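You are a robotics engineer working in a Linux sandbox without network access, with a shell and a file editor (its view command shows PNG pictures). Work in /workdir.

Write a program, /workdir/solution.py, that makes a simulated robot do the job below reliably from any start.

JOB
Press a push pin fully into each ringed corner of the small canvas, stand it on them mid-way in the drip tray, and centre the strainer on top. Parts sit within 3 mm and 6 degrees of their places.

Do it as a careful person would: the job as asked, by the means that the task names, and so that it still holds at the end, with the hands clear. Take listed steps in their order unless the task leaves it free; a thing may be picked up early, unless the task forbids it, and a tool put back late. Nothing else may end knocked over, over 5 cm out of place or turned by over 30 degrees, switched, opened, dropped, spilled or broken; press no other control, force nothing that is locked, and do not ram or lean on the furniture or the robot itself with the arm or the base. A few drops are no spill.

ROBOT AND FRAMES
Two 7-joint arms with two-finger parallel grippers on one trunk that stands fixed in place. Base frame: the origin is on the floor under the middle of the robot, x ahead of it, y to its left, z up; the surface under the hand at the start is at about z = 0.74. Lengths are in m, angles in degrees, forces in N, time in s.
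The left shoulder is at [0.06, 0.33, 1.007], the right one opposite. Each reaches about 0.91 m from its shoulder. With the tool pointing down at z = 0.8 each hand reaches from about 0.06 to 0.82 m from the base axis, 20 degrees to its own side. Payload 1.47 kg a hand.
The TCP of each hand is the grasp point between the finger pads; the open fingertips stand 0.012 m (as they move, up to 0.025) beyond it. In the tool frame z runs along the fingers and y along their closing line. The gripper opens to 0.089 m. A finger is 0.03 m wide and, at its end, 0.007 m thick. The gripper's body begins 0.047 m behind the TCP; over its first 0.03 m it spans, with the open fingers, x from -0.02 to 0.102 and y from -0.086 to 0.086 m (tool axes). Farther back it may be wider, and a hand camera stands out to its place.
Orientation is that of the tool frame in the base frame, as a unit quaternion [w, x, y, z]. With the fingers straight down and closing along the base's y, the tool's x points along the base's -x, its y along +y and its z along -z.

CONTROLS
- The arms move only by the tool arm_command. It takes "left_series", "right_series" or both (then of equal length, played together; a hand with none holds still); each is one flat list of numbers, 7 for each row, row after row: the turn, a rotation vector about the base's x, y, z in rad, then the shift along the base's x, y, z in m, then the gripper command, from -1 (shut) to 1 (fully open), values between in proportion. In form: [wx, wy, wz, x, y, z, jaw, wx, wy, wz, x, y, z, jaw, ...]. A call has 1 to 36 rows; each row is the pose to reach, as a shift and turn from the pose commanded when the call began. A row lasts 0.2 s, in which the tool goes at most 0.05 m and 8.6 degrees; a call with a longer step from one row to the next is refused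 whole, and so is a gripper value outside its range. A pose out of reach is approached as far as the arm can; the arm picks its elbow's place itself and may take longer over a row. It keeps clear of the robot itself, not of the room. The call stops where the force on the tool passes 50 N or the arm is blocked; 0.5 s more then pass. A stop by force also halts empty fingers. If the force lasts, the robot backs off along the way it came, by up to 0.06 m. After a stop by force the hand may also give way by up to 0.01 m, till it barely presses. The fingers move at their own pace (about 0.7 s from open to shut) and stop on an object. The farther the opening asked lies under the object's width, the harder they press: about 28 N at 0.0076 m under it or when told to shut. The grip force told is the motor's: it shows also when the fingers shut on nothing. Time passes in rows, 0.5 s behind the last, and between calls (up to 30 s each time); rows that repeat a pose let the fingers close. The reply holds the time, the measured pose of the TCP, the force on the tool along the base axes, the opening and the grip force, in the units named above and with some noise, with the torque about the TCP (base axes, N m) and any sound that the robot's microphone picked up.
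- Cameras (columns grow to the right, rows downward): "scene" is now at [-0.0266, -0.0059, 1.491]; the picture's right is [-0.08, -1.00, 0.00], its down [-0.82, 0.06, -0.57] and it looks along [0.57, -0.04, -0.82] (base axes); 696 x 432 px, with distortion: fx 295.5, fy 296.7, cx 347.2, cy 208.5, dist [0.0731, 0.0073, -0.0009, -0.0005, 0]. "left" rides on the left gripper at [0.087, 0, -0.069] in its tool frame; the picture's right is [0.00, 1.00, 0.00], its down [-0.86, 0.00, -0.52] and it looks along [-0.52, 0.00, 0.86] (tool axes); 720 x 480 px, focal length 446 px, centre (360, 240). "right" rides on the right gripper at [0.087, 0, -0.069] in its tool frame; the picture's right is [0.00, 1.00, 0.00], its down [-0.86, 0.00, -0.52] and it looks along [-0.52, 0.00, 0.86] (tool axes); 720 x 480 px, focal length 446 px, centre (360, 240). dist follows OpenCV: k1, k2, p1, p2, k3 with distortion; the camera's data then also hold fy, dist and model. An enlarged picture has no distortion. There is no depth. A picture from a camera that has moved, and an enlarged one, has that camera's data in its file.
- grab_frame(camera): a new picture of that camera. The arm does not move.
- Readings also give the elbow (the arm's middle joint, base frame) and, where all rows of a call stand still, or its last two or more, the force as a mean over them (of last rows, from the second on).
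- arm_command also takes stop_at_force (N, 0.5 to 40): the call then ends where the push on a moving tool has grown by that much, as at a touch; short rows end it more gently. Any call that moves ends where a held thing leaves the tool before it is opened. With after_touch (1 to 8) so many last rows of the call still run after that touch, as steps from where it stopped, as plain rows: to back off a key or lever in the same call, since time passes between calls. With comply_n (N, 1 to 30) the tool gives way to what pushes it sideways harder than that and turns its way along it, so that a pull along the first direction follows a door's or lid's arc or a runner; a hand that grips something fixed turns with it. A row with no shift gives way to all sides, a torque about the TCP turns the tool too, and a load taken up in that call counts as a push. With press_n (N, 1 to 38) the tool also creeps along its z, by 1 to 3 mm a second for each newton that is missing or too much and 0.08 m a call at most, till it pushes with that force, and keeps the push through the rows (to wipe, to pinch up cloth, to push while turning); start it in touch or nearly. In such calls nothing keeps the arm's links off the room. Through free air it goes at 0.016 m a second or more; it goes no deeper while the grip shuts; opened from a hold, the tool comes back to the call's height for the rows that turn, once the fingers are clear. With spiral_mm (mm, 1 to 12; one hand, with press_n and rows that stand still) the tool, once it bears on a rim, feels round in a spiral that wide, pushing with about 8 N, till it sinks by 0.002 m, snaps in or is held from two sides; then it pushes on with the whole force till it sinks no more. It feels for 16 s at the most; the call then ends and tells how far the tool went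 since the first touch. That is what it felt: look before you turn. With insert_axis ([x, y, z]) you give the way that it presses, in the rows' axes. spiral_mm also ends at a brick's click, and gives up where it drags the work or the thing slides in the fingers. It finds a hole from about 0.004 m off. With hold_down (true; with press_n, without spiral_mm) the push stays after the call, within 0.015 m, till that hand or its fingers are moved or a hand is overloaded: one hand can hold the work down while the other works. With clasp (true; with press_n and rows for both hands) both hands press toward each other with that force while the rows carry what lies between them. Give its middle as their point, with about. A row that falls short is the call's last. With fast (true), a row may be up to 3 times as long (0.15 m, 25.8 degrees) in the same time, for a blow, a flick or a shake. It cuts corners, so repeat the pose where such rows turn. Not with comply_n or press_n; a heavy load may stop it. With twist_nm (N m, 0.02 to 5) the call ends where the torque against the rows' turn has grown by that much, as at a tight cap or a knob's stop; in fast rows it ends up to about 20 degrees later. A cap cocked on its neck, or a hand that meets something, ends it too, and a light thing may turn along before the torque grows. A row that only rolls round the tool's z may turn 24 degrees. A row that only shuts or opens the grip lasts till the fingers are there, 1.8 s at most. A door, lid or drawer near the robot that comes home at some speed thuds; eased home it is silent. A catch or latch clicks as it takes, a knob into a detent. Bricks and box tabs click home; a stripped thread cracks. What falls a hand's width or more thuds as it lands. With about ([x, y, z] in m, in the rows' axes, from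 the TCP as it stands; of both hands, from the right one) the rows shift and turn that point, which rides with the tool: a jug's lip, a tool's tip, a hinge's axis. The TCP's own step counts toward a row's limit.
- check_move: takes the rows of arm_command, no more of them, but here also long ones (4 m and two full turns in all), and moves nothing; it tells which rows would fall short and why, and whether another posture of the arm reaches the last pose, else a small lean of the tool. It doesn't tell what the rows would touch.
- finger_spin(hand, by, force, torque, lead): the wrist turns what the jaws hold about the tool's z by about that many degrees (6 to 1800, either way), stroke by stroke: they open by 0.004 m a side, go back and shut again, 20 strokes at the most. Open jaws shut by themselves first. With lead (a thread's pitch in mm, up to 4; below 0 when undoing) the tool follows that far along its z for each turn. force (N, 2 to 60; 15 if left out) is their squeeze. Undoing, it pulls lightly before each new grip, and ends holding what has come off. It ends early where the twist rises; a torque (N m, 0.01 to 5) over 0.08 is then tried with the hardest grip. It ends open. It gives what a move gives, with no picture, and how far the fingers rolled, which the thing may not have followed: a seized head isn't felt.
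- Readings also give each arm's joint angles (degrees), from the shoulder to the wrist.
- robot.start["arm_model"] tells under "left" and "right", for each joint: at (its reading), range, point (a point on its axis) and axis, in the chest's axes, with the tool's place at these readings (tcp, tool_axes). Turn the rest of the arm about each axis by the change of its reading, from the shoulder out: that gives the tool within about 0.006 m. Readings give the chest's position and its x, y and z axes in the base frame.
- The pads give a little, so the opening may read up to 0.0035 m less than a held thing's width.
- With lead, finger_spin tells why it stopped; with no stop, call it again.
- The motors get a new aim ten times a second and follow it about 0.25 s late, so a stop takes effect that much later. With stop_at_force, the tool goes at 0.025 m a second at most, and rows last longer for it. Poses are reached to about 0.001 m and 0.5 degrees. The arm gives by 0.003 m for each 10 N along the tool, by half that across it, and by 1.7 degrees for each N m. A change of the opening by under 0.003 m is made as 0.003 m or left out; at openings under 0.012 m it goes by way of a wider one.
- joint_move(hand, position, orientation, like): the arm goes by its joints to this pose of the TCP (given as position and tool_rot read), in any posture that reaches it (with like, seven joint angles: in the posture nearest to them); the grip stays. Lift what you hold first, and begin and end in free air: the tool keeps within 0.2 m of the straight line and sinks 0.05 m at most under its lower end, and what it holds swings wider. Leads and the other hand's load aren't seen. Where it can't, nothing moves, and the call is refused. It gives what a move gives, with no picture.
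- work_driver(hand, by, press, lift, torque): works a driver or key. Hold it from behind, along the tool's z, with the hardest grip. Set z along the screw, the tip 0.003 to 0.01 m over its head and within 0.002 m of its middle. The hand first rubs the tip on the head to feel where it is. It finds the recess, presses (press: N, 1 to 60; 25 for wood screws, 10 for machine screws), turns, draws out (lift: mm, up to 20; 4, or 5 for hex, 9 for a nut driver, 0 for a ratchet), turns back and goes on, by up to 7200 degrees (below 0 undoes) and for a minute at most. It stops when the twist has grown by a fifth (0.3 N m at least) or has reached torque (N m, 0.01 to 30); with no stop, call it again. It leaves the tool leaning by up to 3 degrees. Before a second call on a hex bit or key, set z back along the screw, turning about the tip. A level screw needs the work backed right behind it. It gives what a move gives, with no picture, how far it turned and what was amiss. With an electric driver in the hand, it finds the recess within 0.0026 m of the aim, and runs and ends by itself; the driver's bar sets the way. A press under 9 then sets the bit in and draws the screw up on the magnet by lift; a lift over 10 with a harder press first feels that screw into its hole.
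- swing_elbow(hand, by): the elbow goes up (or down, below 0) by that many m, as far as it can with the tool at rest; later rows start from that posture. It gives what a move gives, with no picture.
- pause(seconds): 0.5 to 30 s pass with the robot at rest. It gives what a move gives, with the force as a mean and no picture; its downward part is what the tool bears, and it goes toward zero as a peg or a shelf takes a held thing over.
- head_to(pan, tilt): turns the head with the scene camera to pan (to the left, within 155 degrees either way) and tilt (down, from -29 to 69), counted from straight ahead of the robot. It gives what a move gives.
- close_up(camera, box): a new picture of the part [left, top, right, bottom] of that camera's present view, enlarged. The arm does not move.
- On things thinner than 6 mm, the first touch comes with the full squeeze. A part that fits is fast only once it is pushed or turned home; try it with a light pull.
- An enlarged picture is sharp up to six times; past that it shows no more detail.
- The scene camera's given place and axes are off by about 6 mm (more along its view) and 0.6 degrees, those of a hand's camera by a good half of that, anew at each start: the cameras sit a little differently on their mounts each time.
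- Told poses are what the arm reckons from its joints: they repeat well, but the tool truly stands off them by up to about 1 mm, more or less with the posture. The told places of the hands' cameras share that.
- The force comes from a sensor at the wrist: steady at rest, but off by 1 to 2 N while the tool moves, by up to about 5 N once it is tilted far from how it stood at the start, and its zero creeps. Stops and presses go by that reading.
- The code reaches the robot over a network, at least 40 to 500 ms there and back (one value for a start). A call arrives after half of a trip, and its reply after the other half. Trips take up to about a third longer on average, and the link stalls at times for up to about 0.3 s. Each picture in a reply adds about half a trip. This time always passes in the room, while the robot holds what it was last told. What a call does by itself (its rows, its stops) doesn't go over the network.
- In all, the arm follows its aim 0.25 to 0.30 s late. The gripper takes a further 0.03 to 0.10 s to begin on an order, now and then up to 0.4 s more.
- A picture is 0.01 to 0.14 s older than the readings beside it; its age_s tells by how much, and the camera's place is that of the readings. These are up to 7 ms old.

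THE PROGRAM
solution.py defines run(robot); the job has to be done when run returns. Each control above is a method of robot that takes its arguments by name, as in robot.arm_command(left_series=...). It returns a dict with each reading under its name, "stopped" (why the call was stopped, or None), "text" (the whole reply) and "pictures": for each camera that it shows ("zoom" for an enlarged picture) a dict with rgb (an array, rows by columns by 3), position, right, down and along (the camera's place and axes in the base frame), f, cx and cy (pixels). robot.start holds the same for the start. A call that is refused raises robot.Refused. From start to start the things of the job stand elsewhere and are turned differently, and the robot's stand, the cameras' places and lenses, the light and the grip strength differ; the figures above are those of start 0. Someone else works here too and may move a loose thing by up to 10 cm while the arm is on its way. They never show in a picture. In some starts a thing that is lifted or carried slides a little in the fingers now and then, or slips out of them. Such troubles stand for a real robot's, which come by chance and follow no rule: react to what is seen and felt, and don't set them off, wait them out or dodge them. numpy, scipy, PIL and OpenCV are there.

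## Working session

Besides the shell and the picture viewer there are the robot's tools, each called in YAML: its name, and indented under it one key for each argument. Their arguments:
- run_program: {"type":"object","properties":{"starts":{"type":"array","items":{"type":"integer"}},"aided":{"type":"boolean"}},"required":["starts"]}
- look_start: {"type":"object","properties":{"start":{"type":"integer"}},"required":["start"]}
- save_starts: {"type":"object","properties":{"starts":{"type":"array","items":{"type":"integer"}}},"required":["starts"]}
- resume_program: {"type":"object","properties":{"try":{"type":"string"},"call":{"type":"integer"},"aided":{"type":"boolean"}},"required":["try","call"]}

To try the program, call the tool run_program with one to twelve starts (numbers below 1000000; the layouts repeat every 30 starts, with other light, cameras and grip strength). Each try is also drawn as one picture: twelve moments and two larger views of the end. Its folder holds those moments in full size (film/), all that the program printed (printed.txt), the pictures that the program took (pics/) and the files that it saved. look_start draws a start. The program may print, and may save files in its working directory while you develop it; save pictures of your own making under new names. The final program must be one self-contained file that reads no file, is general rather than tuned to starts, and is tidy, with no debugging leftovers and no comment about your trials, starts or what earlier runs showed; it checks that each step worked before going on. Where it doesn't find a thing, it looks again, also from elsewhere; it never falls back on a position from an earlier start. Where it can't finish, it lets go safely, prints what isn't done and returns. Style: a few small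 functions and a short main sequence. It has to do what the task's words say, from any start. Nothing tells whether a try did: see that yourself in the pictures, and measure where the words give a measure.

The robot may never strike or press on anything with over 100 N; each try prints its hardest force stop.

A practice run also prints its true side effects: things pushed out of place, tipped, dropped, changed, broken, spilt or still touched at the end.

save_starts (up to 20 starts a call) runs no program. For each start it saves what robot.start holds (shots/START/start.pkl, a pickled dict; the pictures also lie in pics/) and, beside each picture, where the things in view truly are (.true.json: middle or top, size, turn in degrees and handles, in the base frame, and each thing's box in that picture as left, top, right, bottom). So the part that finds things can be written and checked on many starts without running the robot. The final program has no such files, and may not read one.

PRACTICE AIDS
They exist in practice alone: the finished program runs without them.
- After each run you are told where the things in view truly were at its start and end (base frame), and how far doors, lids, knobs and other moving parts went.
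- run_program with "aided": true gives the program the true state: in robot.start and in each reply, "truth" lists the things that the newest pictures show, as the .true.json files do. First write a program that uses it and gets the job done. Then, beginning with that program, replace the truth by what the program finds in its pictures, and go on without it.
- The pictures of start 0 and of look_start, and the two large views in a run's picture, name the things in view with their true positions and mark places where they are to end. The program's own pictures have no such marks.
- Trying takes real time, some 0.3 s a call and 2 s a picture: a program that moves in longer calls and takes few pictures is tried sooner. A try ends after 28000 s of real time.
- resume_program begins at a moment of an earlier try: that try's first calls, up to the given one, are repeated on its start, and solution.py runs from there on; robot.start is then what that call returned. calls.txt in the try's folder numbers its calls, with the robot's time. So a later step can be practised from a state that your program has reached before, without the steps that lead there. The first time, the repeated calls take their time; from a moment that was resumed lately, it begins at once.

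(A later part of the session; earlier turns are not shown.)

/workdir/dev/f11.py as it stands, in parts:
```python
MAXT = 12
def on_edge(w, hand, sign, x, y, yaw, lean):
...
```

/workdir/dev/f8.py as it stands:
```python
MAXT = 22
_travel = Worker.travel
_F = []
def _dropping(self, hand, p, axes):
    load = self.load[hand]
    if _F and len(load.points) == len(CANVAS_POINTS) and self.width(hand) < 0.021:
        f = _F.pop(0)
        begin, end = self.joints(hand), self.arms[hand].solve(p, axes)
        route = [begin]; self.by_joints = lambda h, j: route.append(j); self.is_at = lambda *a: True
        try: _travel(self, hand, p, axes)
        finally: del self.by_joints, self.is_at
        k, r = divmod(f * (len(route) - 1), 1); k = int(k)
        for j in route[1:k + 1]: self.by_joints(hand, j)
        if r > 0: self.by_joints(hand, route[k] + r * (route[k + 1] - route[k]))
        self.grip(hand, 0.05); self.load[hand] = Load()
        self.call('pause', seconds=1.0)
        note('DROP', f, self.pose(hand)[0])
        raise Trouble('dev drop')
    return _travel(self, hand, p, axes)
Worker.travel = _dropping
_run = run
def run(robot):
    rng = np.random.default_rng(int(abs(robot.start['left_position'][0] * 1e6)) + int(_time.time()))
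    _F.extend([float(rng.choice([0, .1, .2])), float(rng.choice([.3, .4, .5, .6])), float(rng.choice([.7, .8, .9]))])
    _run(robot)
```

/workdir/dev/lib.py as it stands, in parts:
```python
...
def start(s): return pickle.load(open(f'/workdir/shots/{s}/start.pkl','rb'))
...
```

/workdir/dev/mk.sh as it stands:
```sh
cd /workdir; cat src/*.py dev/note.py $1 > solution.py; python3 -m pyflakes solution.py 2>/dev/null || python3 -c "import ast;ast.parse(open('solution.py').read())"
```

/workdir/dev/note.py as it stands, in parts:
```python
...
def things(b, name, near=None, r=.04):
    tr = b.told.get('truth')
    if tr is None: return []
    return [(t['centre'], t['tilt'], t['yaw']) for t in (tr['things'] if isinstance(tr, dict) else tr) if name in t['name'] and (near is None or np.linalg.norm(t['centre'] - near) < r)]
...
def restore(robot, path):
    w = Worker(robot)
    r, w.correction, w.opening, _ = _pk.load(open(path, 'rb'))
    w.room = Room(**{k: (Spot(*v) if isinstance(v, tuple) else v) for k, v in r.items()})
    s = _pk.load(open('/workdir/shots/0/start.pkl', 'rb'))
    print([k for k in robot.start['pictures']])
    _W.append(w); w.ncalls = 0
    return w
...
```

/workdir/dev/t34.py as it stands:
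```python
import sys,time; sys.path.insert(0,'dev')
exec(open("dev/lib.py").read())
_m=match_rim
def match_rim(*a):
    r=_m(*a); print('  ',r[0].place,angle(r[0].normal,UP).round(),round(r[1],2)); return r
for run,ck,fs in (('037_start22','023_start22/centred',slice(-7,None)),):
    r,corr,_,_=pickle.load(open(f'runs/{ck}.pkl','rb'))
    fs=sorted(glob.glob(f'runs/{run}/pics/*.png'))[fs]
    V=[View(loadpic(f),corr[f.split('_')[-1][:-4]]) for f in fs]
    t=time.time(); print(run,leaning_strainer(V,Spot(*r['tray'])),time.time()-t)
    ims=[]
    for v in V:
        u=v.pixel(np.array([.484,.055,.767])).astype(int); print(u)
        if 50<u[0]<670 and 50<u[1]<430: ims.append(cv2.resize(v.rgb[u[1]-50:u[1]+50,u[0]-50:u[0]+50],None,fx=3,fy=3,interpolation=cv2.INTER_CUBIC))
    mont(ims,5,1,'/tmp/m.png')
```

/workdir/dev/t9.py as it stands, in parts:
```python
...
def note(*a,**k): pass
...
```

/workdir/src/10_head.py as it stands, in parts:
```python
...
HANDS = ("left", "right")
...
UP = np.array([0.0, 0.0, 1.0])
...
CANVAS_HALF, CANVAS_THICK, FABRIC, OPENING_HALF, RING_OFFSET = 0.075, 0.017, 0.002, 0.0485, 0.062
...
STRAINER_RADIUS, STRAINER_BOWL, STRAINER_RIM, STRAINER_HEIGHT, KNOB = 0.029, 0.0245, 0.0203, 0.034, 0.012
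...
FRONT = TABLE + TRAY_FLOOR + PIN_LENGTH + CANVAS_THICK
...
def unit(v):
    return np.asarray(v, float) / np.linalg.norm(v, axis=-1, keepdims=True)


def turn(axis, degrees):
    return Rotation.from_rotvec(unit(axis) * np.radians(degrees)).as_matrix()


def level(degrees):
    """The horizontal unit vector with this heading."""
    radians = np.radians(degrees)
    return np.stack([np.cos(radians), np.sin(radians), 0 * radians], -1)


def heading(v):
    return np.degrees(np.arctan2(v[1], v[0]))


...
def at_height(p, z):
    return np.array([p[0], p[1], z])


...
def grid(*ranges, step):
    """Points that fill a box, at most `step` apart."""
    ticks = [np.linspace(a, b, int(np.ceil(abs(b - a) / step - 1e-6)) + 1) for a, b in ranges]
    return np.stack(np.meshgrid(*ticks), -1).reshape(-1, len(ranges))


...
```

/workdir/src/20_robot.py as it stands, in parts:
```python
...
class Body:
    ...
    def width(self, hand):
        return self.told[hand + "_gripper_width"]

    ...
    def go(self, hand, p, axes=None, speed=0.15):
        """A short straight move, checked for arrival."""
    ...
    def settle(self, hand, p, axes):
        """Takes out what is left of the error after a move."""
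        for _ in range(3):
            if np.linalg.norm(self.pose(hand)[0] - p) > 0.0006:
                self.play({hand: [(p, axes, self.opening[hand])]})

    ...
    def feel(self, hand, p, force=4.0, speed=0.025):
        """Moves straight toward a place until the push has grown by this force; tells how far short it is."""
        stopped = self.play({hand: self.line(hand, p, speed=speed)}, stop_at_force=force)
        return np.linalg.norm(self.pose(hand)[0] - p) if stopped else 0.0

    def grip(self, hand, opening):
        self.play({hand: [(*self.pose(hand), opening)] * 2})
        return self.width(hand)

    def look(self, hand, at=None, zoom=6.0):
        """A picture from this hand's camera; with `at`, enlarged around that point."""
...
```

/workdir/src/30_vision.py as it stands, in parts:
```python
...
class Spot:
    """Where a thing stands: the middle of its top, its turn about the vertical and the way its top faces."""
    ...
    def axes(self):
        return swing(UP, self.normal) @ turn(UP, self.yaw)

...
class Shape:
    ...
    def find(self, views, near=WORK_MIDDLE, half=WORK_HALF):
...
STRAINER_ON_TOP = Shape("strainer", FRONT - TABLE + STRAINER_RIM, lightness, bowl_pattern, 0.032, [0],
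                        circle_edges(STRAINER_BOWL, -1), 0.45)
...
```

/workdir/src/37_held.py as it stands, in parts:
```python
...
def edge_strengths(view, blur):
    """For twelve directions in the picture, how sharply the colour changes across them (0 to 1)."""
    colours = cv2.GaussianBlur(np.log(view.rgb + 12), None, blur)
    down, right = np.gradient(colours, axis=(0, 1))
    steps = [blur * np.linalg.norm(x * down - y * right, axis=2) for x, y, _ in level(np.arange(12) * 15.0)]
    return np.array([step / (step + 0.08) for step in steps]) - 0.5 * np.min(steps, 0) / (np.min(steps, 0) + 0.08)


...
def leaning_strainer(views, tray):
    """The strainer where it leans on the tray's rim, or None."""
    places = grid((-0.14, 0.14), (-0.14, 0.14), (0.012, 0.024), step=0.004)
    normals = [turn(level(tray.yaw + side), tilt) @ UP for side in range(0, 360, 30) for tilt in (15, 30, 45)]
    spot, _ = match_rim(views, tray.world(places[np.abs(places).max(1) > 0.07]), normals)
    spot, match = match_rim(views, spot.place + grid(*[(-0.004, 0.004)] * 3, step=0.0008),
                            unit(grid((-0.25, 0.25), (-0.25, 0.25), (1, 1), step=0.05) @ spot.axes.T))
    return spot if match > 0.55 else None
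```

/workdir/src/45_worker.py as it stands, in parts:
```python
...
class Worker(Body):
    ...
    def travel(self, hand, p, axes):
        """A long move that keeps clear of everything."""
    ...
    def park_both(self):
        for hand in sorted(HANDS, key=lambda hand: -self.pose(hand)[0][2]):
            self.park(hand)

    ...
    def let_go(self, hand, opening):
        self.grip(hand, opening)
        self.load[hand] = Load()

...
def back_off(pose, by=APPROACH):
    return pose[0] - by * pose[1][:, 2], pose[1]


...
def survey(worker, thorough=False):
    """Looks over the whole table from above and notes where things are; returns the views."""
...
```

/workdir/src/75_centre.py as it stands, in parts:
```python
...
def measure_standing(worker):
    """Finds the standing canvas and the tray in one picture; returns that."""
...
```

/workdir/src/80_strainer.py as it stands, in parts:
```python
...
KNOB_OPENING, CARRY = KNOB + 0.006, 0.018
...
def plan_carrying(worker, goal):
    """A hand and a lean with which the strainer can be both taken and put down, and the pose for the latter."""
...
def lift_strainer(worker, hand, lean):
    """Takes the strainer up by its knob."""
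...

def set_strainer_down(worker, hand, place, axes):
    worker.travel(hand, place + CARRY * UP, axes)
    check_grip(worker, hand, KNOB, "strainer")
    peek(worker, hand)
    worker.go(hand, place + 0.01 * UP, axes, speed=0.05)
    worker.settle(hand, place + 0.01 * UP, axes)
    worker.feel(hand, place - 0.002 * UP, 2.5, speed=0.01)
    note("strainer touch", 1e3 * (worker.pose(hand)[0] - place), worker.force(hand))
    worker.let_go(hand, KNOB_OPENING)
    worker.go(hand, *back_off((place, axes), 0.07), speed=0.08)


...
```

View /tmp/m.png

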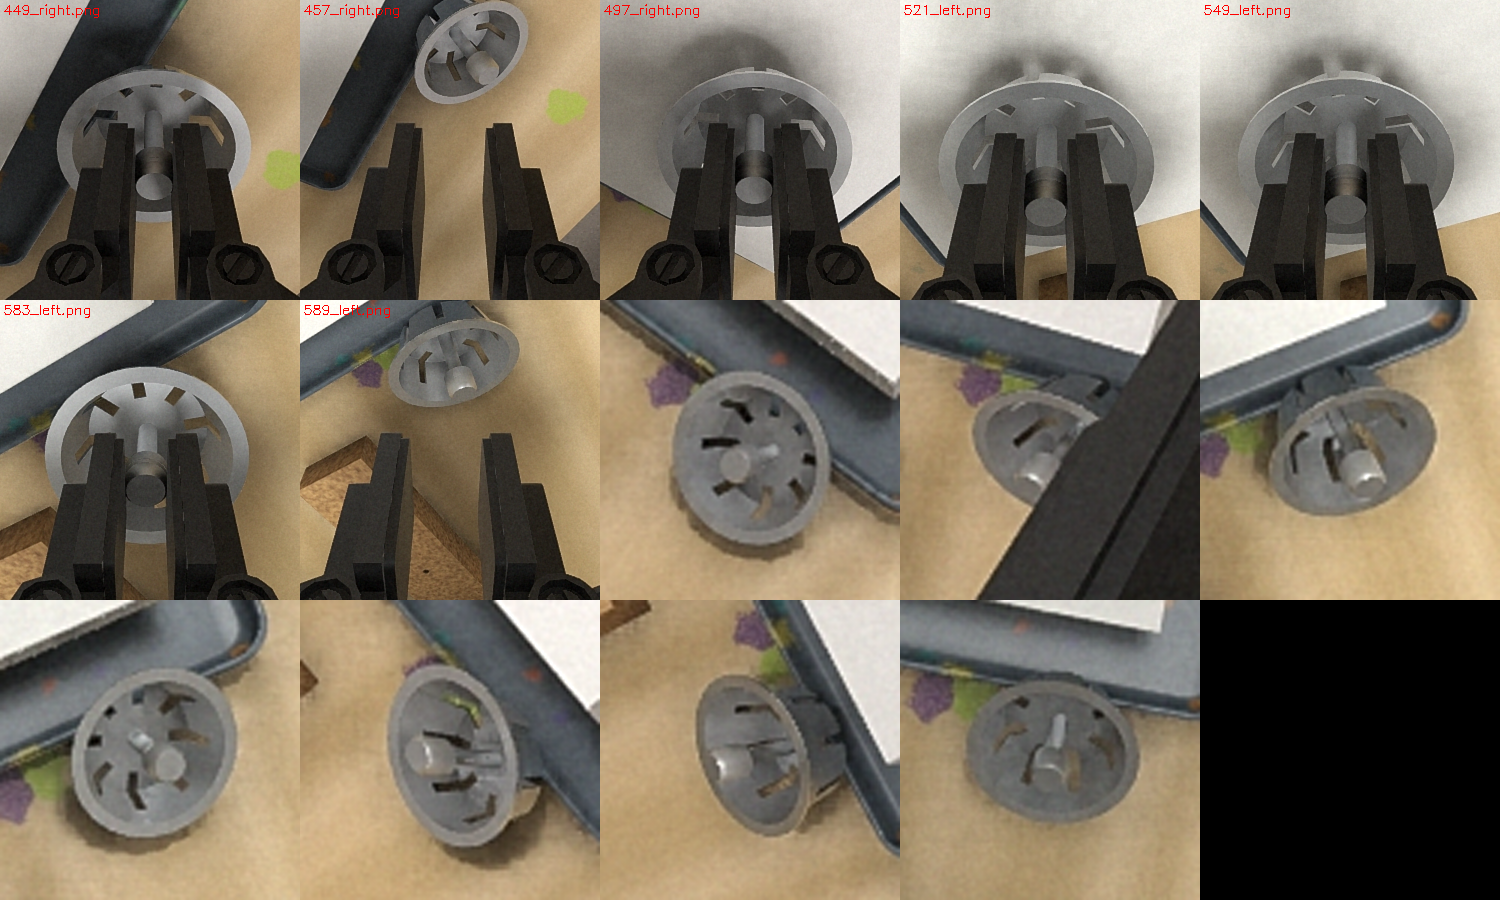

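```bash
cd /workdir && python - <<'E'
def sub(p,a,b):
    s=open(p).read(); assert s.count(a)==1,(p,a,s.count(a)); open(p,'w').write(s.replace(a,b))
sub('src/37_held.py','''(0.012, 0.024), step=0.004)
    normals = [turn(level(tray.yaw + side), tilt) @ UP for side in range(0, 360, 30) for tilt in (15, 30, 45)]
''','''(0.014, 0.014), step=0.002)
    normals = [turn(level(tray.yaw + side), 28) @ UP for side in range(0, 360, 15)]
''')
sub('src/37_held.py','''grid(*[(-0.004, 0.004)] * 3, step=0.0008),
                            unit(grid((-0.25, 0.25), (-0.25, 0.25), (1, 1), step=0.05) @ spot.axes.T))
    return spot if match > 0.55''','''grid(*[(-0.003, 0.003)] * 3, step=0.00075),
                            unit(grid((-0.16, 0.16), (-0.16, 0.16), (1, 1), step=0.04) @ spot.axes.T))
    return spot if match > 0.45''')
E
sed -i "s/for run,ck,fs in (/for run,ck,fs in (('035_start22','023_start22\/centred',slice(-7,None)),('028_start26','028_start26\/pins',slice(-7,-3)),('036_start22','023_start22\/centred',slice(-7,-3)),/" dev/t34.py; python dev/t34.py | grep -v "^\["
cat > dev/f14.py <<'E'
MAXT = 8
def st(w, hand, tag, goal):
    w.look(hand); t = things(w, 'strainer')
    note('ST', tag, t and ((1e3 * (t[0][0] - goal)).round(1), t[0][1]), w.width(hand))
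def set_strainer_down(worker, hand, place, axes, goal):
    worker.travel(hand, place + CARRY * UP, axes)
    worker.go(hand, place + 0.01 * UP, axes, speed=0.05)
    worker.settle(hand, place + 0.01 * UP, axes)
    st(worker, hand, 'above', goal)
    worker.feel(hand, place - 0.002 * UP, 2.5, speed=0.01)
    st(worker, hand, f'touch {(1e3 * (worker.pose(hand)[0] - place)).round(1)}', goal)
    worker.let_go(hand, KNOB_OPENING)
    st(worker, hand, 'open', goal)
    worker.go(hand, *back_off((place, axes), 0.07), speed=0.08)
    st(worker, hand, 'away', goal)
def run(robot):
    w = restore(robot, '/workdir/runs/023_start22/centred.pkl')
    s = _pk.load(open('/workdir/shots/22/start.pkl', 'rb'))
    robot.start['pictures'] = {**s['pictures'], **robot.start['pictures']}
    w.opening = {h: w.width(h) for h in HANDS}
    survey(w); room = w.room
    for k in range(7):
        on_top = STRAINER_ON_TOP.find([measure_standing(w)], room.front.place, CANVAS_HALF)
        goal = at_height(room.front.place, FRONT + STRAINER_RIM)
        room.strainer = on_top or room.strainer
        w.park_both()
        hand, lean, pose = plan_carrying(w, Spot(goal))
        note('ST', hand, lean, round(heading(pose[1][:, 0])))
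        lift_strainer(w, hand, lean)
        set_strainer_down(w, hand, *pose, goal)
        room.strainer = Spot(goal)
E
sh dev/mk.sh dev/f14.py
```

```text
   [ 0.6294 -0.0245  0.767 ] 28.0 0.62
   [ 0.6294 -0.0245  0.7655] 26.0 0.63
035_start22 Spot(place=array([ 0.6294, -0.0245,  0.7655]), yaw=0.0, normal=array([-0.0423, -0.4334,  0.9002])) 7.805668354034424
   [0.5258 0.1786 0.767 ] 28.0 0.38
   [0.5228 0.1816 0.767 ] 40.0 0.41
028_start26 None 4.759080410003662
   [0.6804 0.1832 0.767 ] 28.0 0.36
   [0.6804 0.1862 0.7648] 38.0 0.41
036_start22 None 4.460371255874634
   [0.4818 0.0542 0.767 ] 28.0 0.48
   [0.4826 0.0549 0.7662] 28.0 0.49
037_start22 Spot(place=array([0.4826, 0.0549, 0.7662]), yaw=0.0, normal=array([-0.4695,  0.0023,  0.8829])) 8.119673490524292
```

resume_program:
  try: "023_start22"
  call: 376
  aided: true

```text
start 22: the program ran to its end; ended at 764 s after 189 calls; force stops 0; side effects: none; picture: runs/038_start22/film.png
truly, at the start (base frame, m): small white canvas middle [0.383, -0.022, 0.748], turned 75.0 degrees; pouring strainer middle [0.648, -0.07, 0.757], turned -116.0 degrees; large push pin middle [0.589, -0.089, 0.747], turned -178.0 degrees; large push pin middle [0.514, -0.026, 0.747], turned -129.0 degrees; large push pin middle [0.299, 0.215, 0.747], turned -52.0 degrees; large push pin middle [0.365, 0.093, 0.747], turned -175.0 degrees; canvas leaflet middle [0.572, 0.378, 0.873], turned 9.0 degrees; cork block middle [0.385, 0.147, 0.75], turned 0.0 degrees; drip tray middle [0.605, 0.102, 0.747], turned 0.0 degrees
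truly, at the end (base frame, m): small white canvas middle [0.604, 0.103, 0.773], turned 0.0 degrees; pouring strainer middle [0.604, 0.102, 0.799], turned -101.0 degrees; drip tray middle [0.605, 0.102, 0.747], turned 0.0 degrees; cork block middle [0.385, 0.147, 0.75], turned 0.0 degrees; canvas leaflet middle [0.572, 0.378, 0.873], turned 9.0 degrees; medium divider middle [0.855, 0.057, 0.775], turned 0.0 degrees; short divider middle [0.855, 0.025, 0.775], turned 0.0 degrees; slotted block middle [0.855, 0.057, 0.751], turned 0.0 degrees; medium divider middle [0.855, -0.007, 0.775], turned 0.0 degrees; split cup body middle [1.009, 0.087, 0.777], turned 0.0 degrees
['left']
```

```bash
cd /workdir && cut -c1-130 runs/038_start22/log.txt | grep "ST \|TROUBLE" | cut -d']' -f2- | sed 's/array//' 
```

```text
 ST right 0 38
 ST above (([0.4, 1.1, 6.7]), 1) 0.0119
 ST touch [ 0.8 -0.2  0.9] (([ 1.4,  0.1, -2.3]), 0) 0.0119
 ST open (([ 1.4,  0.1, -2.3]), 0) 0.0177
 ST away (([ 1.4,  0.1, -2.3]), 0) 0.0177
 ST left 0 -23
 ST above (([-1.5,  0.2,  6.7]), 1) 0.0116
 ST touch [ 0.4 -0.4  0.2] (([-0.5,  0.2, -2.3]), 1) 0.0116
 ST open (([ 0.5,  3.2, -2.3]), 0) 0.0177
 ST away (([ 0.5,  3.2, -2.3]), 0) 0.0177
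 ST left 0 -23
 ST above (([0.4, 0.3, 7.7]), 0) 0.0116
 ST touch [-0.1 -0.1  0.1] (([-0.6,  0.3, -2.3]), 0) 0.0116
 ST open (([-0.6,  0.3, -2.3]), 0) 0.0177
 ST away (([-0.6,  0.3, -2.3]), 0) 0.0177
 ST left 0 -23
 ST above (([0.5, 0. , 7.7]), 0) 0.0116
 ST touch [0.4 0.6 0. ] (([ 0.5,  1. , -2.3]), 0) 0.0116
 ST open (([-0.5,  0. , -2.3]), 0) 0.0177
 ST away (([-0.5,  0. , -2.3]), 0) 0.0177
 ST left 0 -23
 ST above (([0.4, 0.2, 6.7]), 1) 0.0116
 ST touch [-0.1 -0.7  0.1] (([-0.6,  0.2, -2.3]), 1) 0.0116
 ST open (([-1.6, -1.8, -2.3]), 0) 0.0177
 ST away (([-1.6, -1.8, -2.3]), 0) 0.0177
 ST left 0 -23
 ST above (([-0.3,  1.2,  6.7]), 0) 0.0116
 ST touch [ 0.1 -0.2  0.5] (([-0.3,  0.2, -2.3]), 0) 0.0116
 ST open (([-0.3,  0.2, -2.3]), 0) 0.0177
 ST away (([-0.3,  0.2, -2.3]), 0) 0.0177
 ST left 0 -23
 ST above (([-0.5,  0.1,  7.7]), 1) 0.0116
 ST touch [-0.1 -0.1  0.1] (([-1.5,  1.1, -2.3]), 0) 0.0116
 ST open (([-1.5,  0.1, -2.3]), 0) 0.0177
 ST away (([-1.5,  0.1, -2.3]), 0) 0.0177
```

```bash
cd /workdir && python - <<'E'
def sub(p,a,b):
    s=open(p).read(); assert s.count(a)==1,(p,a,s.count(a)); open(p,'w').write(s.replace(a,b))
sub('dev/f14.py',"""    worker.let_go(hand, KNOB_OPENING)
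""","""    worker.grip(hand, KNOB + .0005)
    st(worker, hand, 'ease', goal)
    worker.let_go(hand, KNOB_OPENING)
""")
sub('dev/f14.py',"    st(worker, hand, 'above', goal)\n","")
sub('dev/f14.py',"    st(worker, hand, 'away', goal)\n","")
sub('dev/f14.py',"range(7)","range(12)")
E
sh dev/mk.sh dev/f14.py
```

```text
(no output)
```

resume_program:
  try: "023_start22"
  call: 376
  aided: true

```text
start 22: the program ran to its end; ended at 927 s after 319 calls; force stops 0; side effects: none; picture: runs/039_start22/film.png
truly, at the start (base frame, m): small white canvas middle [0.383, -0.022, 0.748], turned 75.0 degrees; pouring strainer middle [0.648, -0.07, 0.757], turned -116.0 degrees; large push pin middle [0.589, -0.089, 0.747], turned -178.0 degrees; large push pin middle [0.514, -0.026, 0.747], turned -129.0 degrees; large push pin middle [0.299, 0.215, 0.747], turned -52.0 degrees; large push pin middle [0.365, 0.093, 0.747], turned -175.0 degrees; canvas leaflet middle [0.572, 0.378, 0.873], turned 9.0 degrees; cork block middle [0.385, 0.147, 0.75], turned 0.0 degrees; drip tray middle [0.605, 0.102, 0.747], turned 0.0 degrees
truly, at the end (base frame, m): small white canvas middle [0.604, 0.102, 0.773], turned 0.0 degrees; pouring strainer middle [0.605, 0.103, 0.798], turned -100.0 degrees; drip tray middle [0.605, 0.102, 0.747], turned 0.0 degrees; cork block middle [0.385, 0.147, 0.75], turned 0.0 degrees; canvas leaflet middle [0.572, 0.378, 0.873], turned 9.0 degrees; medium divider middle [0.855, 0.057, 0.775], turned 0.0 degrees; short divider middle [0.855, 0.025, 0.775], turned 0.0 degrees; slotted block middle [0.855, 0.057, 0.751], turned 0.0 degrees; medium divider middle [0.855, -0.007, 0.775], turned 0.0 degrees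; split cup body middle [1.009, 0.087, 0.777], turned 0.0 degrees
['left']
```

```bash
cd /workdir && cut -c1-130 runs/039_start22/log.txt | grep "ST \|TROUBLE" | cut -d']' -f2- | sed 's/array//; s/ST //' | paste - - - - 
```

```text
 right 0 38	 touch [0.1 0.5 0.9] (([-0.6,  0.2, -2.3]), 0) 0.0119	 ease (([-0.6,  0.2, -2.3]), 0) 0.0128	 open (([-0.6,  0.2, -2.3]), 0) 0.0177
 left 0 -23	 touch [-0.5 -0.3  0.1] (([-1. ,  0. , -2.3]), 1) 0.0116	 ease (([-1. ,  0. , -2.3]), 0) 0.0125	 open (([-1. , -1. , -2.3]), 0) 0.0177
 left 0 -23	 touch [ 0.2 -0.6  0.6] (([-0.7,  0.3, -2.3]), 0) 0.0116	 ease (([-0.7,  0.3, -2.3]), 0) 0.0128	 open (([-0.7,  0.3, -2.3]), 0) 0.0177
 left 0 -23	 touch [-0.  -0.5  0.3] (([-0.5,  0.2, -2.3]), 0) 0.0119	 ease (([-0.5,  0.2, -2.3]), 0) 0.0128	 open (([-0.5,  0.2, -2.3]), 0) 0.0177
 left 0 -23	 touch [-0.2  0.3  0.2] (([-0.5,  0.9, -2.3]), 0) 0.0116	 ease (([-0.5,  0.9, -2.3]), 0) 0.0125	 open (([-0.5,  0.9, -2.3]), 0) 0.0177
 left 0 -23	 touch [-0.2 -0.2  0.6] (([-0.5,  0.2, -2.3]), 1) 0.0119	 ease (([-0.5,  0.2, -2.3]), 0) 0.0128	 open (([-0.5,  0.2, -2.3]), 0) 0.0177
 left 0 -23	 touch [ 0.1 -0.4 -1.2] (([ 1.5, -1. , -2.3]), 0) 0.0116	 ease (([ 1.5, -1. , -3.3]), 0) 0.0128	 open (([ 1.5, -1. , -3.3]), 0) 0.0177
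 left 0 -23	 touch [ 0.4 -0.3  0.5] (([-0.5,  0.3, -2.3]), 0) 0.0116	 ease (([-0.5,  1.3, -3.3]), 0) 0.0128	 open (([-0.5,  1.3, -3.3]), 0) 0.0177
 left 0 -23	 touch [ 0.4 -0.1  0. ] (([ 0.5,  0.2, -2.3]), 0) 0.0116	 ease (([ 0.5,  0.2, -3.3]), 0) 0.0125	 open (([ 0.5,  0.2, -3.3]), 0) 0.0177
 left 0 -23	 touch [-0.3 -0.3  0.3] (([-0.3,  0.4, -2.3]), 0) 0.0116	 ease (([-0.3,  0.4, -3.3]), 0) 0.0125	 open (([-0.3,  0.4, -3.3]), 0) 0.0177
 left 0 -23	 touch [-0.1  0.  -0.2] (([-1.3,  1.1, -2.3]), 0) 0.0116	 ease (([-0.3,  1.1, -3.3]), 0) 0.0125	 open (([-0.3,  1.1, -3.3]), 0) 0.0177
 left 0 -23	 touch [0.2 0.2 0.1] (([-0.6,  1.1, -2.3]), 1) 0.0116	 ease (([-0.6,  1.1, -3.3]), 0) 0.0125	 open (([-0.6,  1.1, -3.3]), 0) 0.0177
```

```bash
cd /workdir && python - <<'E'
def sub(p,a,b):
    s=open(p).read(); assert s.count(a)==1,(p,a,s.count(a)); open(p,'w').write(s.replace(a,b))
sub('src/80_strainer.py',"""    worker.let_go(hand, KNOB_OPENING)
""","""    worker.grip(hand, KNOB + 0.0005)
    worker.let_go(hand, KNOB_OPENING)
""")
sub('src/80_strainer.py',"""def set_strainer_down(worker, hand, place, axes):
""",'''def set_strainer_down(worker, hand, place, axes):
    """Lowers the strainer till it stands, and eases the squeeze before opening so that it doesn't jump."""
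''')
sub('dev/f8.py',"_F.extend([float(rng.choice([0, .1, .2])), float(rng.choice([.3, .4, .5, .6])), float(rng.choice([.7, .8, .9]))])","_F.extend([float(rng.choice([0, .1, .2, .3, .4])), float(rng.choice([.5, .6, .7, .8, .9]))])")
sub('dev/f8.py',"MAXT = 22","MAXT = 12")
E
sh dev/mk.sh dev/f8.py
```

```text
(no output)
```

run_program:
  starts: [3,4,7,9,14,19,20,23,24,26,27,29]
  aided: true

```text
start 3: the program crashed; ended at 1300 s after 676 calls; force stops 0; side effects: none; picture: runs/040_start3/film.png
truly, at the start (base frame, m): small white canvas middle [0.378, -0.007, 0.748], turned 90.0 degrees; pouring strainer middle [0.642, -0.062, 0.757], turned -102.0 degrees; large push pin middle [0.376, 0.213, 0.747], turned 56.0 degrees; large push pin middle [0.463, 0.205, 0.747], turned -29.0 degrees; large push pin middle [0.556, 0.056, 0.751], turned -89.0 degrees; large push pin middle [0.568, -0.088, 0.747], turned 123.0 degrees; canvas leaflet middle [0.556, 0.369, 0.873], turned -5.0 degrees; cork block middle [0.385, 0.147, 0.75], turned 0.0 degrees; drip tray middle [0.605, 0.102, 0.747], turned 0.0 degrees
truly, at the end (base frame, m): small white canvas middle [0.495, 0.184, 0.771], turned -74.0 degrees; pouring strainer middle [0.642, -0.062, 0.757], turned -102.0 degrees; large push pin middle [0.538, 0.26, 0.756], turned 105.0 degrees; canvas leaflet middle [0.556, 0.369, 0.873], turned -5.0 degrees; cork block middle [0.385, 0.147, 0.75], turned 0.0 degrees
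Mishap: a pin is no longer where it was.
Mishap: the pin's head doesn't stand out of the fingers.
Mishap: the pin's head doesn't stand out of the fingers.
Mishap: dev drop.
Mishap: the left hand doesn't hold the canvas.
Mishap: the fingers can't get under the canvas.
Mishap: the fingers can't get under the canvas.
Mishap: the fingers can't get under the canvas.
Mishap: the fingers can't get under the canvas.
Mishap: the fingers can't get under the canvas.
Mishap: the fingers can't get under the canvas.
Mishap: the fingers can't get under the canvas.
too many troubles

start 4: the program ran to its end; ended at 899 s after 534 calls; force stops 0; side effects: none; picture: runs/040_start4/film.png
truly, at the start (base frame, m): small white canvas middle [0.409, 0.011, 0.748], turned 142.0 degrees; pouring strainer middle [0.536, -0.13, 0.757], turned 174.0 degrees; large push pin middle [0.649, 0.023, 0.751], turned 61.0 degrees; large push pin middle [0.65, -0.132, 0.751], turned 4.0 degrees; large push pin middle [0.481, 0.075, 0.747], turned 14.0 degrees; large push pin middle [0.584, 0.241, 0.747], turned 63.0 degrees; cork block middle [0.553, 0.15, 0.75], turned -45.0 degrees; canvas leaflet middle [0.808, 0.231, 0.873], turned -49.0 degrees; drip tray middle [0.677, -0.038, 0.747], turned -45.0 degrees; medium divider middle [0.776, -0.291, 0.775], turned -45.0 degrees
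truly, at the end (base frame, m): small white canvas middle [0.583, 0.115, 0.771], turned -156.0 degrees; pouring strainer middle [0.536, -0.13, 0.757], turned 174.0 degrees; large push pin middle [0.665, 0.084, 0.759], turned -103.0 degrees; cork block middle [0.551, 0.148, 0.75], turned -45.0 degrees
Mishap: dev drop.
Mishap: dev drop.
Mishap: the fingers can't get under the canvas.
Mishap: the fingers can't get under the canvas.
Mishap: the fingers can't get under the canvas.
Mishap: the fingers can't get under the canvas.
Mishap: the fingers can't get under the canvas.
Mishap: the fingers can't get under the canvas.
Mishap: the fingers can't get under the canvas.
Mishap: the fingers can't get under the canvas.
Not done: the canvas with the strainer on top doesn't stand in the middle of the tray.

start 7: the program ran to its end; ended at 824 s after 509 calls; force stops 0; side effects: none; picture: runs/040_start7/film.png
truly, at the start (base frame, m): small white canvas middle [0.477, -0.026, 0.748], turned 2.0 degrees; pouring strainer middle [0.644, -0.068, 0.757], turned -174.0 degrees; large push pin middle [0.561, 0.032, 0.747], turned -43.0 degrees; large push pin middle [0.661, 0.138, 0.751], turned 108.0 degrees; large push pin middle [0.667, -0.14, 0.747], turned 100.0 degrees; large push pin middle [0.673, 0.07, 0.751], turned 109.0 degrees; cork block middle [0.485, 0.147, 0.75], turned 0.0 degrees; canvas leaflet middle [0.602, 0.408, 0.873], turned 5.0 degrees; drip tray middle [0.705, 0.102, 0.747], turned 0.0 degrees
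truly, at the end (base frame, m): small white canvas middle [0.705, 0.103, 0.773], turned -180.0 degrees; pouring strainer middle [0.704, 0.103, 0.798], turned -158.0 degrees; large push pin middle [0.643, 0.041, 0.758], turned -57.0 degrees; canvas leaflet middle [0.602, 0.408, 0.873], turned 5.0 degrees; cork block middle [0.486, 0.147, 0.75], turned 0.0 degrees
Mishap: dev drop.
Mishap: dev drop.
Mishap: the fingers missed the canvas's edge.

start 9: the program crashed; ended at 891 s after 510 calls; force stops 0; side effects: push pin on the floor; picture: runs/040_start9/film.png
truly, at the start (base frame, m): small white canvas middle [0.502, -0.023, 0.748], turned 3.0 degrees; pouring strainer middle [0.738, -0.057, 0.757], turned 166.0 degrees; large push pin middle [0.624, 0.134, 0.751], turned 25.0 degrees; large push pin middle [0.691, 0.147, 0.751], turned 90.0 degrees; large push pin middle [0.624, -0.044, 0.747], turned 16.0 degrees; large push pin middle [0.666, 0.044, 0.751], turned -127.0 degrees; cork block middle [0.485, 0.147, 0.75], turned 0.0 degrees; canvas leaflet middle [0.617, 0.364, 0.873], turned -3.0 degrees; drip tray middle [0.705, 0.102, 0.747], turned 0.0 degrees
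truly, at the end (base frame, m): small white canvas middle [0.504, -0.018, 0.748], turned 3.0 degrees; pouring strainer middle [0.738, -0.057, 0.757], turned 166.0 degrees; large push pin middle [0.444, -0.083, 0.763], turned -63.0 degrees; large push pin middle [0.563, 0.046, 0.763], turned -42.0 degrees; large push pin middle [0.439, 0.041, 0.763], turned -57.0 degrees; cork block middle [0.485, 0.147, 0.75], turned 0.0 degrees; drip tray middle [0.705, 0.102, 0.747], turned 0.0 degrees; canvas leaflet middle [0.617, 0.364, 0.873], turned -3.0 degrees
Mishap: a pin is no longer where it was.
Mishap: only 3 of the four pins are in.
Mishap: only 3 of the four pins are in.
Mishap: only 3 of the four pins are in.
Mishap: only 3 of the four pins are in.
Mishap: only 3 of the four pins are in.
Mishap: only 3 of the four pins are in.
Mishap: only 3 of the four pins are in.
Mishap: only 3 of the four pins are in.
Mishap: only 3 of the four pins are in.
Mishap: only 3 of the four pins are in.
Mishap: only 3 of the four pins are in.
too many troubles

start 14: the program ran to its end; ended at 802 s after 462 calls; force stops 0; side effects: none; picture: runs/040_start14/film.png
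truly, at the start (base frame, m): small white canvas middle [0.407, -0.064, 0.748], turned 29.0 degrees; pouring strainer middle [0.543, -0.207, 0.757], turned 71.0 degrees; large push pin middle [0.548, 0.028, 0.747], turned -171.0 degrees; large push pin middle [0.436, 0.105, 0.747], turned -120.0 degrees; large push pin middle [0.508, 0.181, 0.747], turned -86.0 degrees; large push pin middle [0.613, 0.15, 0.747], turned 68.0 degrees; cork block middle [0.553, 0.079, 0.75], turned -45.0 degrees; canvas leaflet middle [0.822, 0.158, 0.873], turned -42.0 degrees; drip tray middle [0.677, -0.108, 0.747], turned -45.0 degrees
truly, at the end (base frame, m): small white canvas middle [0.676, -0.109, 0.773], turned -45.0 degrees; pouring strainer middle [0.677, -0.109, 0.798], turned 77.0 degrees; large push pin middle [0.675, -0.021, 0.759], turned 11.0 degrees
Mishap: dev drop.
Mishap: the fingers missed the canvas's edge.
Mishap: dev drop.

start 19: the program ran to its end; ended at 769 s after 453 calls; force stops 0; side effects: none; picture: runs/040_start19/film.png
truly, at the start (base frame, m): small white canvas middle [0.476, -0.043, 0.748], turned 11.0 degrees; pouring strainer middle [0.712, -0.057, 0.757], turned -119.0 degrees; large push pin middle [0.603, -0.099, 0.747], turned 34.0 degrees; large push pin middle [0.571, 0.098, 0.747], turned 87.0 degrees; large push pin middle [0.61, 0.016, 0.758], turned -79.0 degrees; large push pin middle [0.454, 0.254, 0.747], turned 129.0 degrees; cork block middle [0.485, 0.147, 0.75], turned 0.0 degrees; canvas leaflet middle [0.639, 0.395, 0.873], turned 1.0 degrees
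truly, at the end (base frame, m): small white canvas middle [0.705, 0.103, 0.773], turned 91.0 degrees; pouring strainer middle [0.705, 0.103, 0.799], turned -20.0 degrees; canvas leaflet middle [0.639, 0.395, 0.873], turned 1.0 degrees; cork block middle [0.485, 0.147, 0.75], turned 0.0 degrees
Mishap: dev drop.
Mishap: dev drop.

start 20: the program ran to its end; ended at 1074 s after 555 calls; force stops 0; side effects: prep canvas on the floor; push pin on the floor; push pin on the floor; push pin on the floor; push pin on the floor; picture: runs/040_start20/film.png
truly, at the start (base frame, m): small white canvas middle [0.429, -0.027, 0.748], turned 136.0 degrees; pouring strainer middle [0.553, -0.212, 0.757], turned 151.0 degrees; large push pin middle [0.584, 0.217, 0.747], turned 156.0 degrees; large push pin middle [0.596, 0.159, 0.747], turned -176.0 degrees; large push pin middle [0.538, -0.147, 0.747], turned -167.0 degrees; large push pin middle [0.496, -0.091, 0.747], turned 160.0 degrees; cork block middle [0.553, 0.079, 0.75], turned -45.0 degrees; drip tray middle [0.677, -0.108, 0.747], turned -45.0 degrees
truly, at the end (base frame, m): small white canvas middle [0.25, 0.273, 0.029], turned -83.0 degrees; pouring strainer middle [0.553, -0.212, 0.757], turned 151.0 degrees; large push pin middle [0.304, 0.342, 0.015], turned -79.0 degrees
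Mishap: dev drop.
Mishap: the canvas is not to be seen.
Mishap: the canvas is not to be seen.
Mishap: the canvas is not to be seen.
Mishap: the canvas is not to be seen.
Mishap: the canvas is not to be seen.
Mishap: the canvas is not to be seen.
Mishap: the canvas is not to be seen.
Mishap: the canvas is not to be seen.
Mishap: the canvas is not to be seen.
Not done: the canvas with the strainer on top doesn't stand in the middle of the tray.

start 23: the program ran to its end; ended at 677 s after 463 calls; force stops 0; side effects: none; picture: runs/040_start23/film.png
truly, at the start (base frame, m): small white canvas middle [0.467, -0.046, 0.748], turned -8.0 degrees; pouring strainer middle [0.843, -0.125, 0.757], turned 140.0 degrees; large push pin middle [0.432, 0.173, 0.747], turned -61.0 degrees; large push pin middle [0.622, -0.083, 0.747], turned -65.0 degrees; large push pin middle [0.409, 0.165, 0.747], turned -4.0 degrees; large push pin middle [0.498, -0.172, 0.747], turned 49.0 degrees; cork block middle [0.485, 0.097, 0.75], turned 0.0 degrees; canvas leaflet middle [0.63, 0.324, 0.873], turned 1.0 degrees; drip tray middle [0.705, 0.052, 0.747], turned 0.0 degrees
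truly, at the end (base frame, m): small white canvas middle [0.706, 0.053, 0.773], turned 90.0 degrees; pouring strainer middle [0.705, 0.052, 0.798], turned 156.0 degrees; canvas leaflet middle [0.63, 0.324, 0.873], turned 1.0 degrees; cork block middle [0.485, 0.097, 0.75], turned 0.0 degrees
Mishap: dev drop.
Mishap: dev drop.

start 24: the program ran to its end; ended at 878 s after 506 calls; force stops 0; side effects: none; picture: runs/040_start24/film.png
truly, at the start (base frame, m): small white canvas middle [0.407, -0.042, 0.748], turned -49.0 degrees; pouring strainer middle [0.485, -0.169, 0.757], turned -4.0 degrees; large push pin middle [0.706, 0.055, 0.747], turned -147.0 degrees; large push pin middle [0.579, 0.135, 0.747], turned -82.0 degrees; large push pin middle [0.685, -0.061, 0.751], turned 172.0 degrees; large push pin middle [0.654, -0.022, 0.751], turned 154.0 degrees; cork block middle [0.553, 0.079, 0.75], turned -45.0 degrees; medium divider middle [0.776, -0.362, 0.775], turned -45.0 degrees; short divider middle [0.799, -0.34, 0.775], turned -45.0 degrees; drip tray middle [0.677, -0.108, 0.747], turned -45.0 degrees; medium divider middle [0.822, -0.317, 0.775], turned -45.0 degrees; slotted block middle [0.822, -0.317, 0.751], turned -45.0 degrees; short divider middle [0.844, -0.294, 0.775], turned -45.0 degrees; long divider middle [0.867, -0.272, 0.775], turned -45.0 degrees; canvas leaflet middle [0.812, 0.169, 0.873], turned -37.0 degrees
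truly, at the end (base frame, m): small white canvas middle [0.677, -0.108, 0.773], turned -135.0 degrees; pouring strainer middle [0.676, -0.108, 0.798], turned -5.0 degrees; large push pin middle [0.677, -0.195, 0.759], turned -125.0 degrees; large push pin middle [0.764, -0.108, 0.759], turned -169.0 degrees; large push pin middle [0.677, -0.02, 0.759], turned -89.0 degrees; large push pin middle [0.589, -0.107, 0.759], turned -67.0 degrees
Mishap: dev drop.
Mishap: dev drop.
Mishap: the canvas's edge is out of reach.
Mishap: the right hand did not get to its place (stopped in row 4 (right hand): the held thing left the tool; the commanded pose is now the measured one).

start 26: the program ran to its end; ended at 836 s after 586 calls; force stops 0; side effects: none; picture: runs/040_start26/film.png
truly, at the start (base frame, m): small white canvas middle [0.365, -0.018, 0.748], turned 87.0 degrees; pouring strainer middle [0.672, -0.085, 0.757], turned -30.0 degrees; large push pin middle [0.519, -0.089, 0.747], turned 61.0 degrees; large push pin middle [0.555, 0.084, 0.751], turned 105.0 degrees; large push pin middle [0.371, 0.088, 0.747], turned -92.0 degrees; large push pin middle [0.476, 0.161, 0.747], turned 90.0 degrees; cork block middle [0.385, 0.147, 0.75], turned 0.0 degrees; canvas leaflet middle [0.573, 0.387, 0.873], turned -3.0 degrees; drip tray middle [0.605, 0.102, 0.747], turned 0.0 degrees
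truly, at the end (base frame, m): small white canvas middle [0.605, 0.101, 0.773], turned 0.0 degrees; pouring strainer middle [0.605, 0.102, 0.798], turned -13.0 degrees; canvas leaflet middle [0.573, 0.387, 0.873], turned -3.0 degrees; cork block middle [0.385, 0.149, 0.75], turned 1.0 degrees
Mishap: only 3 of the four pins are in.
Mishap: dev drop.
Mishap: dev drop.

start 27: the program ran to its end; ended at 971 s after 573 calls; force stops 0; side effects: pin block was pushed out of place; picture: runs/040_start27/film.png
truly, at the start (base frame, m): small white canvas middle [0.466, -0.015, 0.748], turned -139.0 degrees; pouring strainer middle [0.574, -0.263, 0.757], turned 176.0 degrees; large push pin middle [0.623, 0.011, 0.747], turned 153.0 degrees; large push pin middle [0.664, -0.104, 0.751], turned 166.0 degrees; large push pin middle [0.37, 0.053, 0.747], turned -54.0 degrees; large push pin middle [0.643, -0.059, 0.751], turned 151.0 degrees; cork block middle [0.553, 0.079, 0.75], turned -45.0 degrees; drip tray middle [0.677, -0.108, 0.747], turned -45.0 degrees; medium divider middle [0.776, -0.362, 0.775], turned -45.0 degrees; short divider middle [0.799, -0.34, 0.775], turned -45.0 degrees
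truly, at the end (base frame, m): small white canvas middle [0.52, 0.144, 0.769], turned -151.0 degrees; pouring strainer middle [0.574, -0.263, 0.757], turned 176.0 degrees; large push pin middle [0.544, 0.228, 0.755], turned 93.0 degrees; cork block middle [0.526, 0.129, 0.75], turned -44.0 degrees
Mishap: dev drop.
Mishap: the right hand doesn't hold the canvas.
Mishap: the right hand doesn't hold the canvas.
Mishap: the right hand doesn't hold the canvas.
Mishap: the right hand doesn't hold the canvas.
Mishap: the fingers missed the canvas's edge.
Mishap: the right hand doesn't hold the canvas.
Mishap: the fingers missed the canvas's edge.
Mishap: the right hand doesn't hold the canvas.
Mishap: the fingers missed the canvas's edge.
Not done: the canvas with the strainer on top doesn't stand in the middle of the tray.

start 29: the program ran to its end; ended at 855 s after 547 calls; force stops 0; side effects: none; picture: runs/040_start29/film.png
truly, at the start (base frame, m): small white canvas middle [0.483, -0.036, 0.748], turned 22.0 degrees; pouring strainer middle [0.664, -0.277, 0.757], turned -30.0 degrees; large push pin middle [0.736, 0.11, 0.747], turned 126.0 degrees; large push pin middle [0.76, -0.005, 0.751], turned 61.0 degrees; large push pin middle [0.73, -0.114, 0.751], turned 50.0 degrees; large push pin middle [0.583, 0.016, 0.747], turned -98.0 degrees; cork block middle [0.624, 0.079, 0.75], turned -45.0 degrees
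truly, at the end (base frame, m): small white canvas middle [0.748, -0.109, 0.773], turned 47.0 degrees; pouring strainer middle [0.748, -0.108, 0.798], turned 0.0 degrees
Mishap: dev drop.
Mishap: dev drop.
Mishap: the right hand doesn't hold the strainer.
```

```bash
cd /workdir && grep -v "^.*press \|top " runs/040_start9/log.txt | cut -c1-250 | head -40
```

```text
[12 17s r33] survey Spot([503.5 -23.4],3.2) None None Spot([701.3 100.1],0.3) Spot([738.6 -58.4],0.0) Spot([480.3 147. ],-0.1) Spot([606.  264.3],-3.1) 4
[31 60s r71] checkpoint ready
[40 73s r93] survey Spot([502.  -22.4],3.2) None None Spot([705.5 102.2],0.3) Spot([737.8 -56.5],0.0) Spot([486.6 146.2],0.5) Spot([608.  268.6],-3.0) 4
[40 73s r94] loose [[0.696, 0.147, 0.75], [0.626, -0.049, 0.75], [0.663, 0.046, 0.75], [0.625, 0.13, 0.75]]
[44 85s r106] grasp left collar 15.8 Pin([685.2 148.2 751.5],[-1.    0.    0.03]) 0
[64 115s r129] held left Pin([-9.  -0.6 17.9],[ 1.    0.03 -0.01]) 0.61 err [ 0.1  1.6 -1.5] dtilt 0.4
[77 133s r143] held right Pin([ 0.1 -0.3 32.1],[0.   0.02 1.  ]) 0.64 err [-0.4 -0.1 -0.8] dtilt 0.0
[111 173s r170] grasp right collar 15.8 Pin([622.8 -38.7 747.5],[-0.3   0.95  0.03]) 0
[116 181s r173] heard: thud
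[116 181s r173] TROUBLE a pin is no longer where it was
[138 217s r210] survey Spot([503.5 -20. ],3.1) None None Spot([704.9 102.6],0.3) Spot([737.9 -56.3],0.0) Spot([484.9 145.7],180.4) Spot([608.  268.6],-3.0) 7
[138 217s r210] loose [[0.662, 0.047, 0.75], [0.625, 0.13, 0.75]]
[143 234s r218] grasp left collar 15.8 Pin([669.9  41.  751.5],[ 0.79 -0.61  0.03]) 0
[153 250s r227] REFUSED joint_move it found no way there; nothing moved left [ 25.  49.   1.  67.  -0.  62. -12.] [ 5. 46.  0. 77. 52. 64. 68.]
[160 270s r247] held left Pin([-8.5 -0.5 18.4],[ 1.   -0.03 -0.01]) 0.61 err [-0.1  1.1 -1.3] dtilt 0.4
[173 290s r265] held right Pin([-0.2 -0.5 32. ],[-0.01  0.01  1.  ]) 0.65 err [0.3 0.4 0.4] dtilt -0.4
[204 326s r290] refresh Spot([704.9 102.7],0.2) Spot([503.5 -20. ],3.1) Spot([484.9 145.7],180.4) [([0.705, 0.102, 0.747], 0, 0.0)] [([0.503, -0.019, 0.748], 0, 2.0)] [([0.485, 0.147, 0.75], 0, 0.0)]
[206 329s r293] grasp left body 9.9 Pin([621.2 139.1 751.5],[-0.42  0.91  0.03]) 0
[229 356s r310] grasp left collar 15.8 Pin([657.2 157.8 751.5],[-0.25  0.97  0.03]) 0
[249 380s r328] held left Pin([-8.5 -0.8 18.6],[ 1.   -0.07  0.01]) 0.6 err [ 0.   1.3 -1.6] dtilt -0.3
[262 400s r343] held right Pin([ 0.5  0.1 32.6],[0.   0.02 1.  ]) 0.65 err [0.2 1.1 0.2] dtilt -0.4
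[289 430s r365] TROUBLE only 3 of the four pins are in
[310 464s r414] survey Spot([504.1 -17.7],2.7) None None Spot([705.2 102.7],0.3) Spot([737.9 -56.4],0.0) Spot([484.9 145.8],180.3) Spot([608.1 268.8],-3.0) 7
[310 464s r415] loose []
[310 464s r415] TROUBLE only 3 of the four pins are in
[330 506s r491] survey Spot([503.9 -17.9],2.7) None None Spot([704.8 102.7],0.1) Spot([738.1 -56.7],0.0) Spot([484.  145.6],180.3) Spot([608.  268.5],-3.0) 7
[330 506s r493] loose []
[330 506s r493] TROUBLE only 3 of the four pins are in
[350 550s r573] survey Spot([504.  -17.7],2.7) None None Spot([704.9 102.8],0.1) Spot([738.  -56.5],0.0) Spot([485.1 145.3],180.4) Spot([608.  268.6],-3.0) 7
[350 550s r576] loose []
[350 550s r576] TROUBLE only 3 of the four pins are in
[370 593s r637] survey Spot([503.7 -17.7],2.7) None None Spot([705.2 102.7],0.3) Spot([738.3 -56.5],0.0) Spot([484.6 145.5],180.4) Spot([608.  268.7],-3.0) 7
[370 593s r641] loose []
[370 593s r641] TROUBLE only 3 of the four pins are in
[390 637s r698] survey Spot([504.  -17.8],2.7) None None Spot([704.9 102.6],0.1) Spot([737.9 -56.6],0.0) Spot([486.3 145.1],180.3) Spot([608.1 269. ],-3.0) 7
[390 637s r700] loose []
[390 637s r700] TROUBLE only 3 of the four pins are in
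[410 680s r754] survey Spot([504.1 -17.7],2.7) None None Spot([705.  102.8],0.2) Spot([738.  -56.4],0.0) Spot([483.8 145.9],180.4) Spot([608.  268.7],-3.0) 7
[410 680s r756] loose []
[410 680s r756] TROUBLE only 3 of the four pins are in
```

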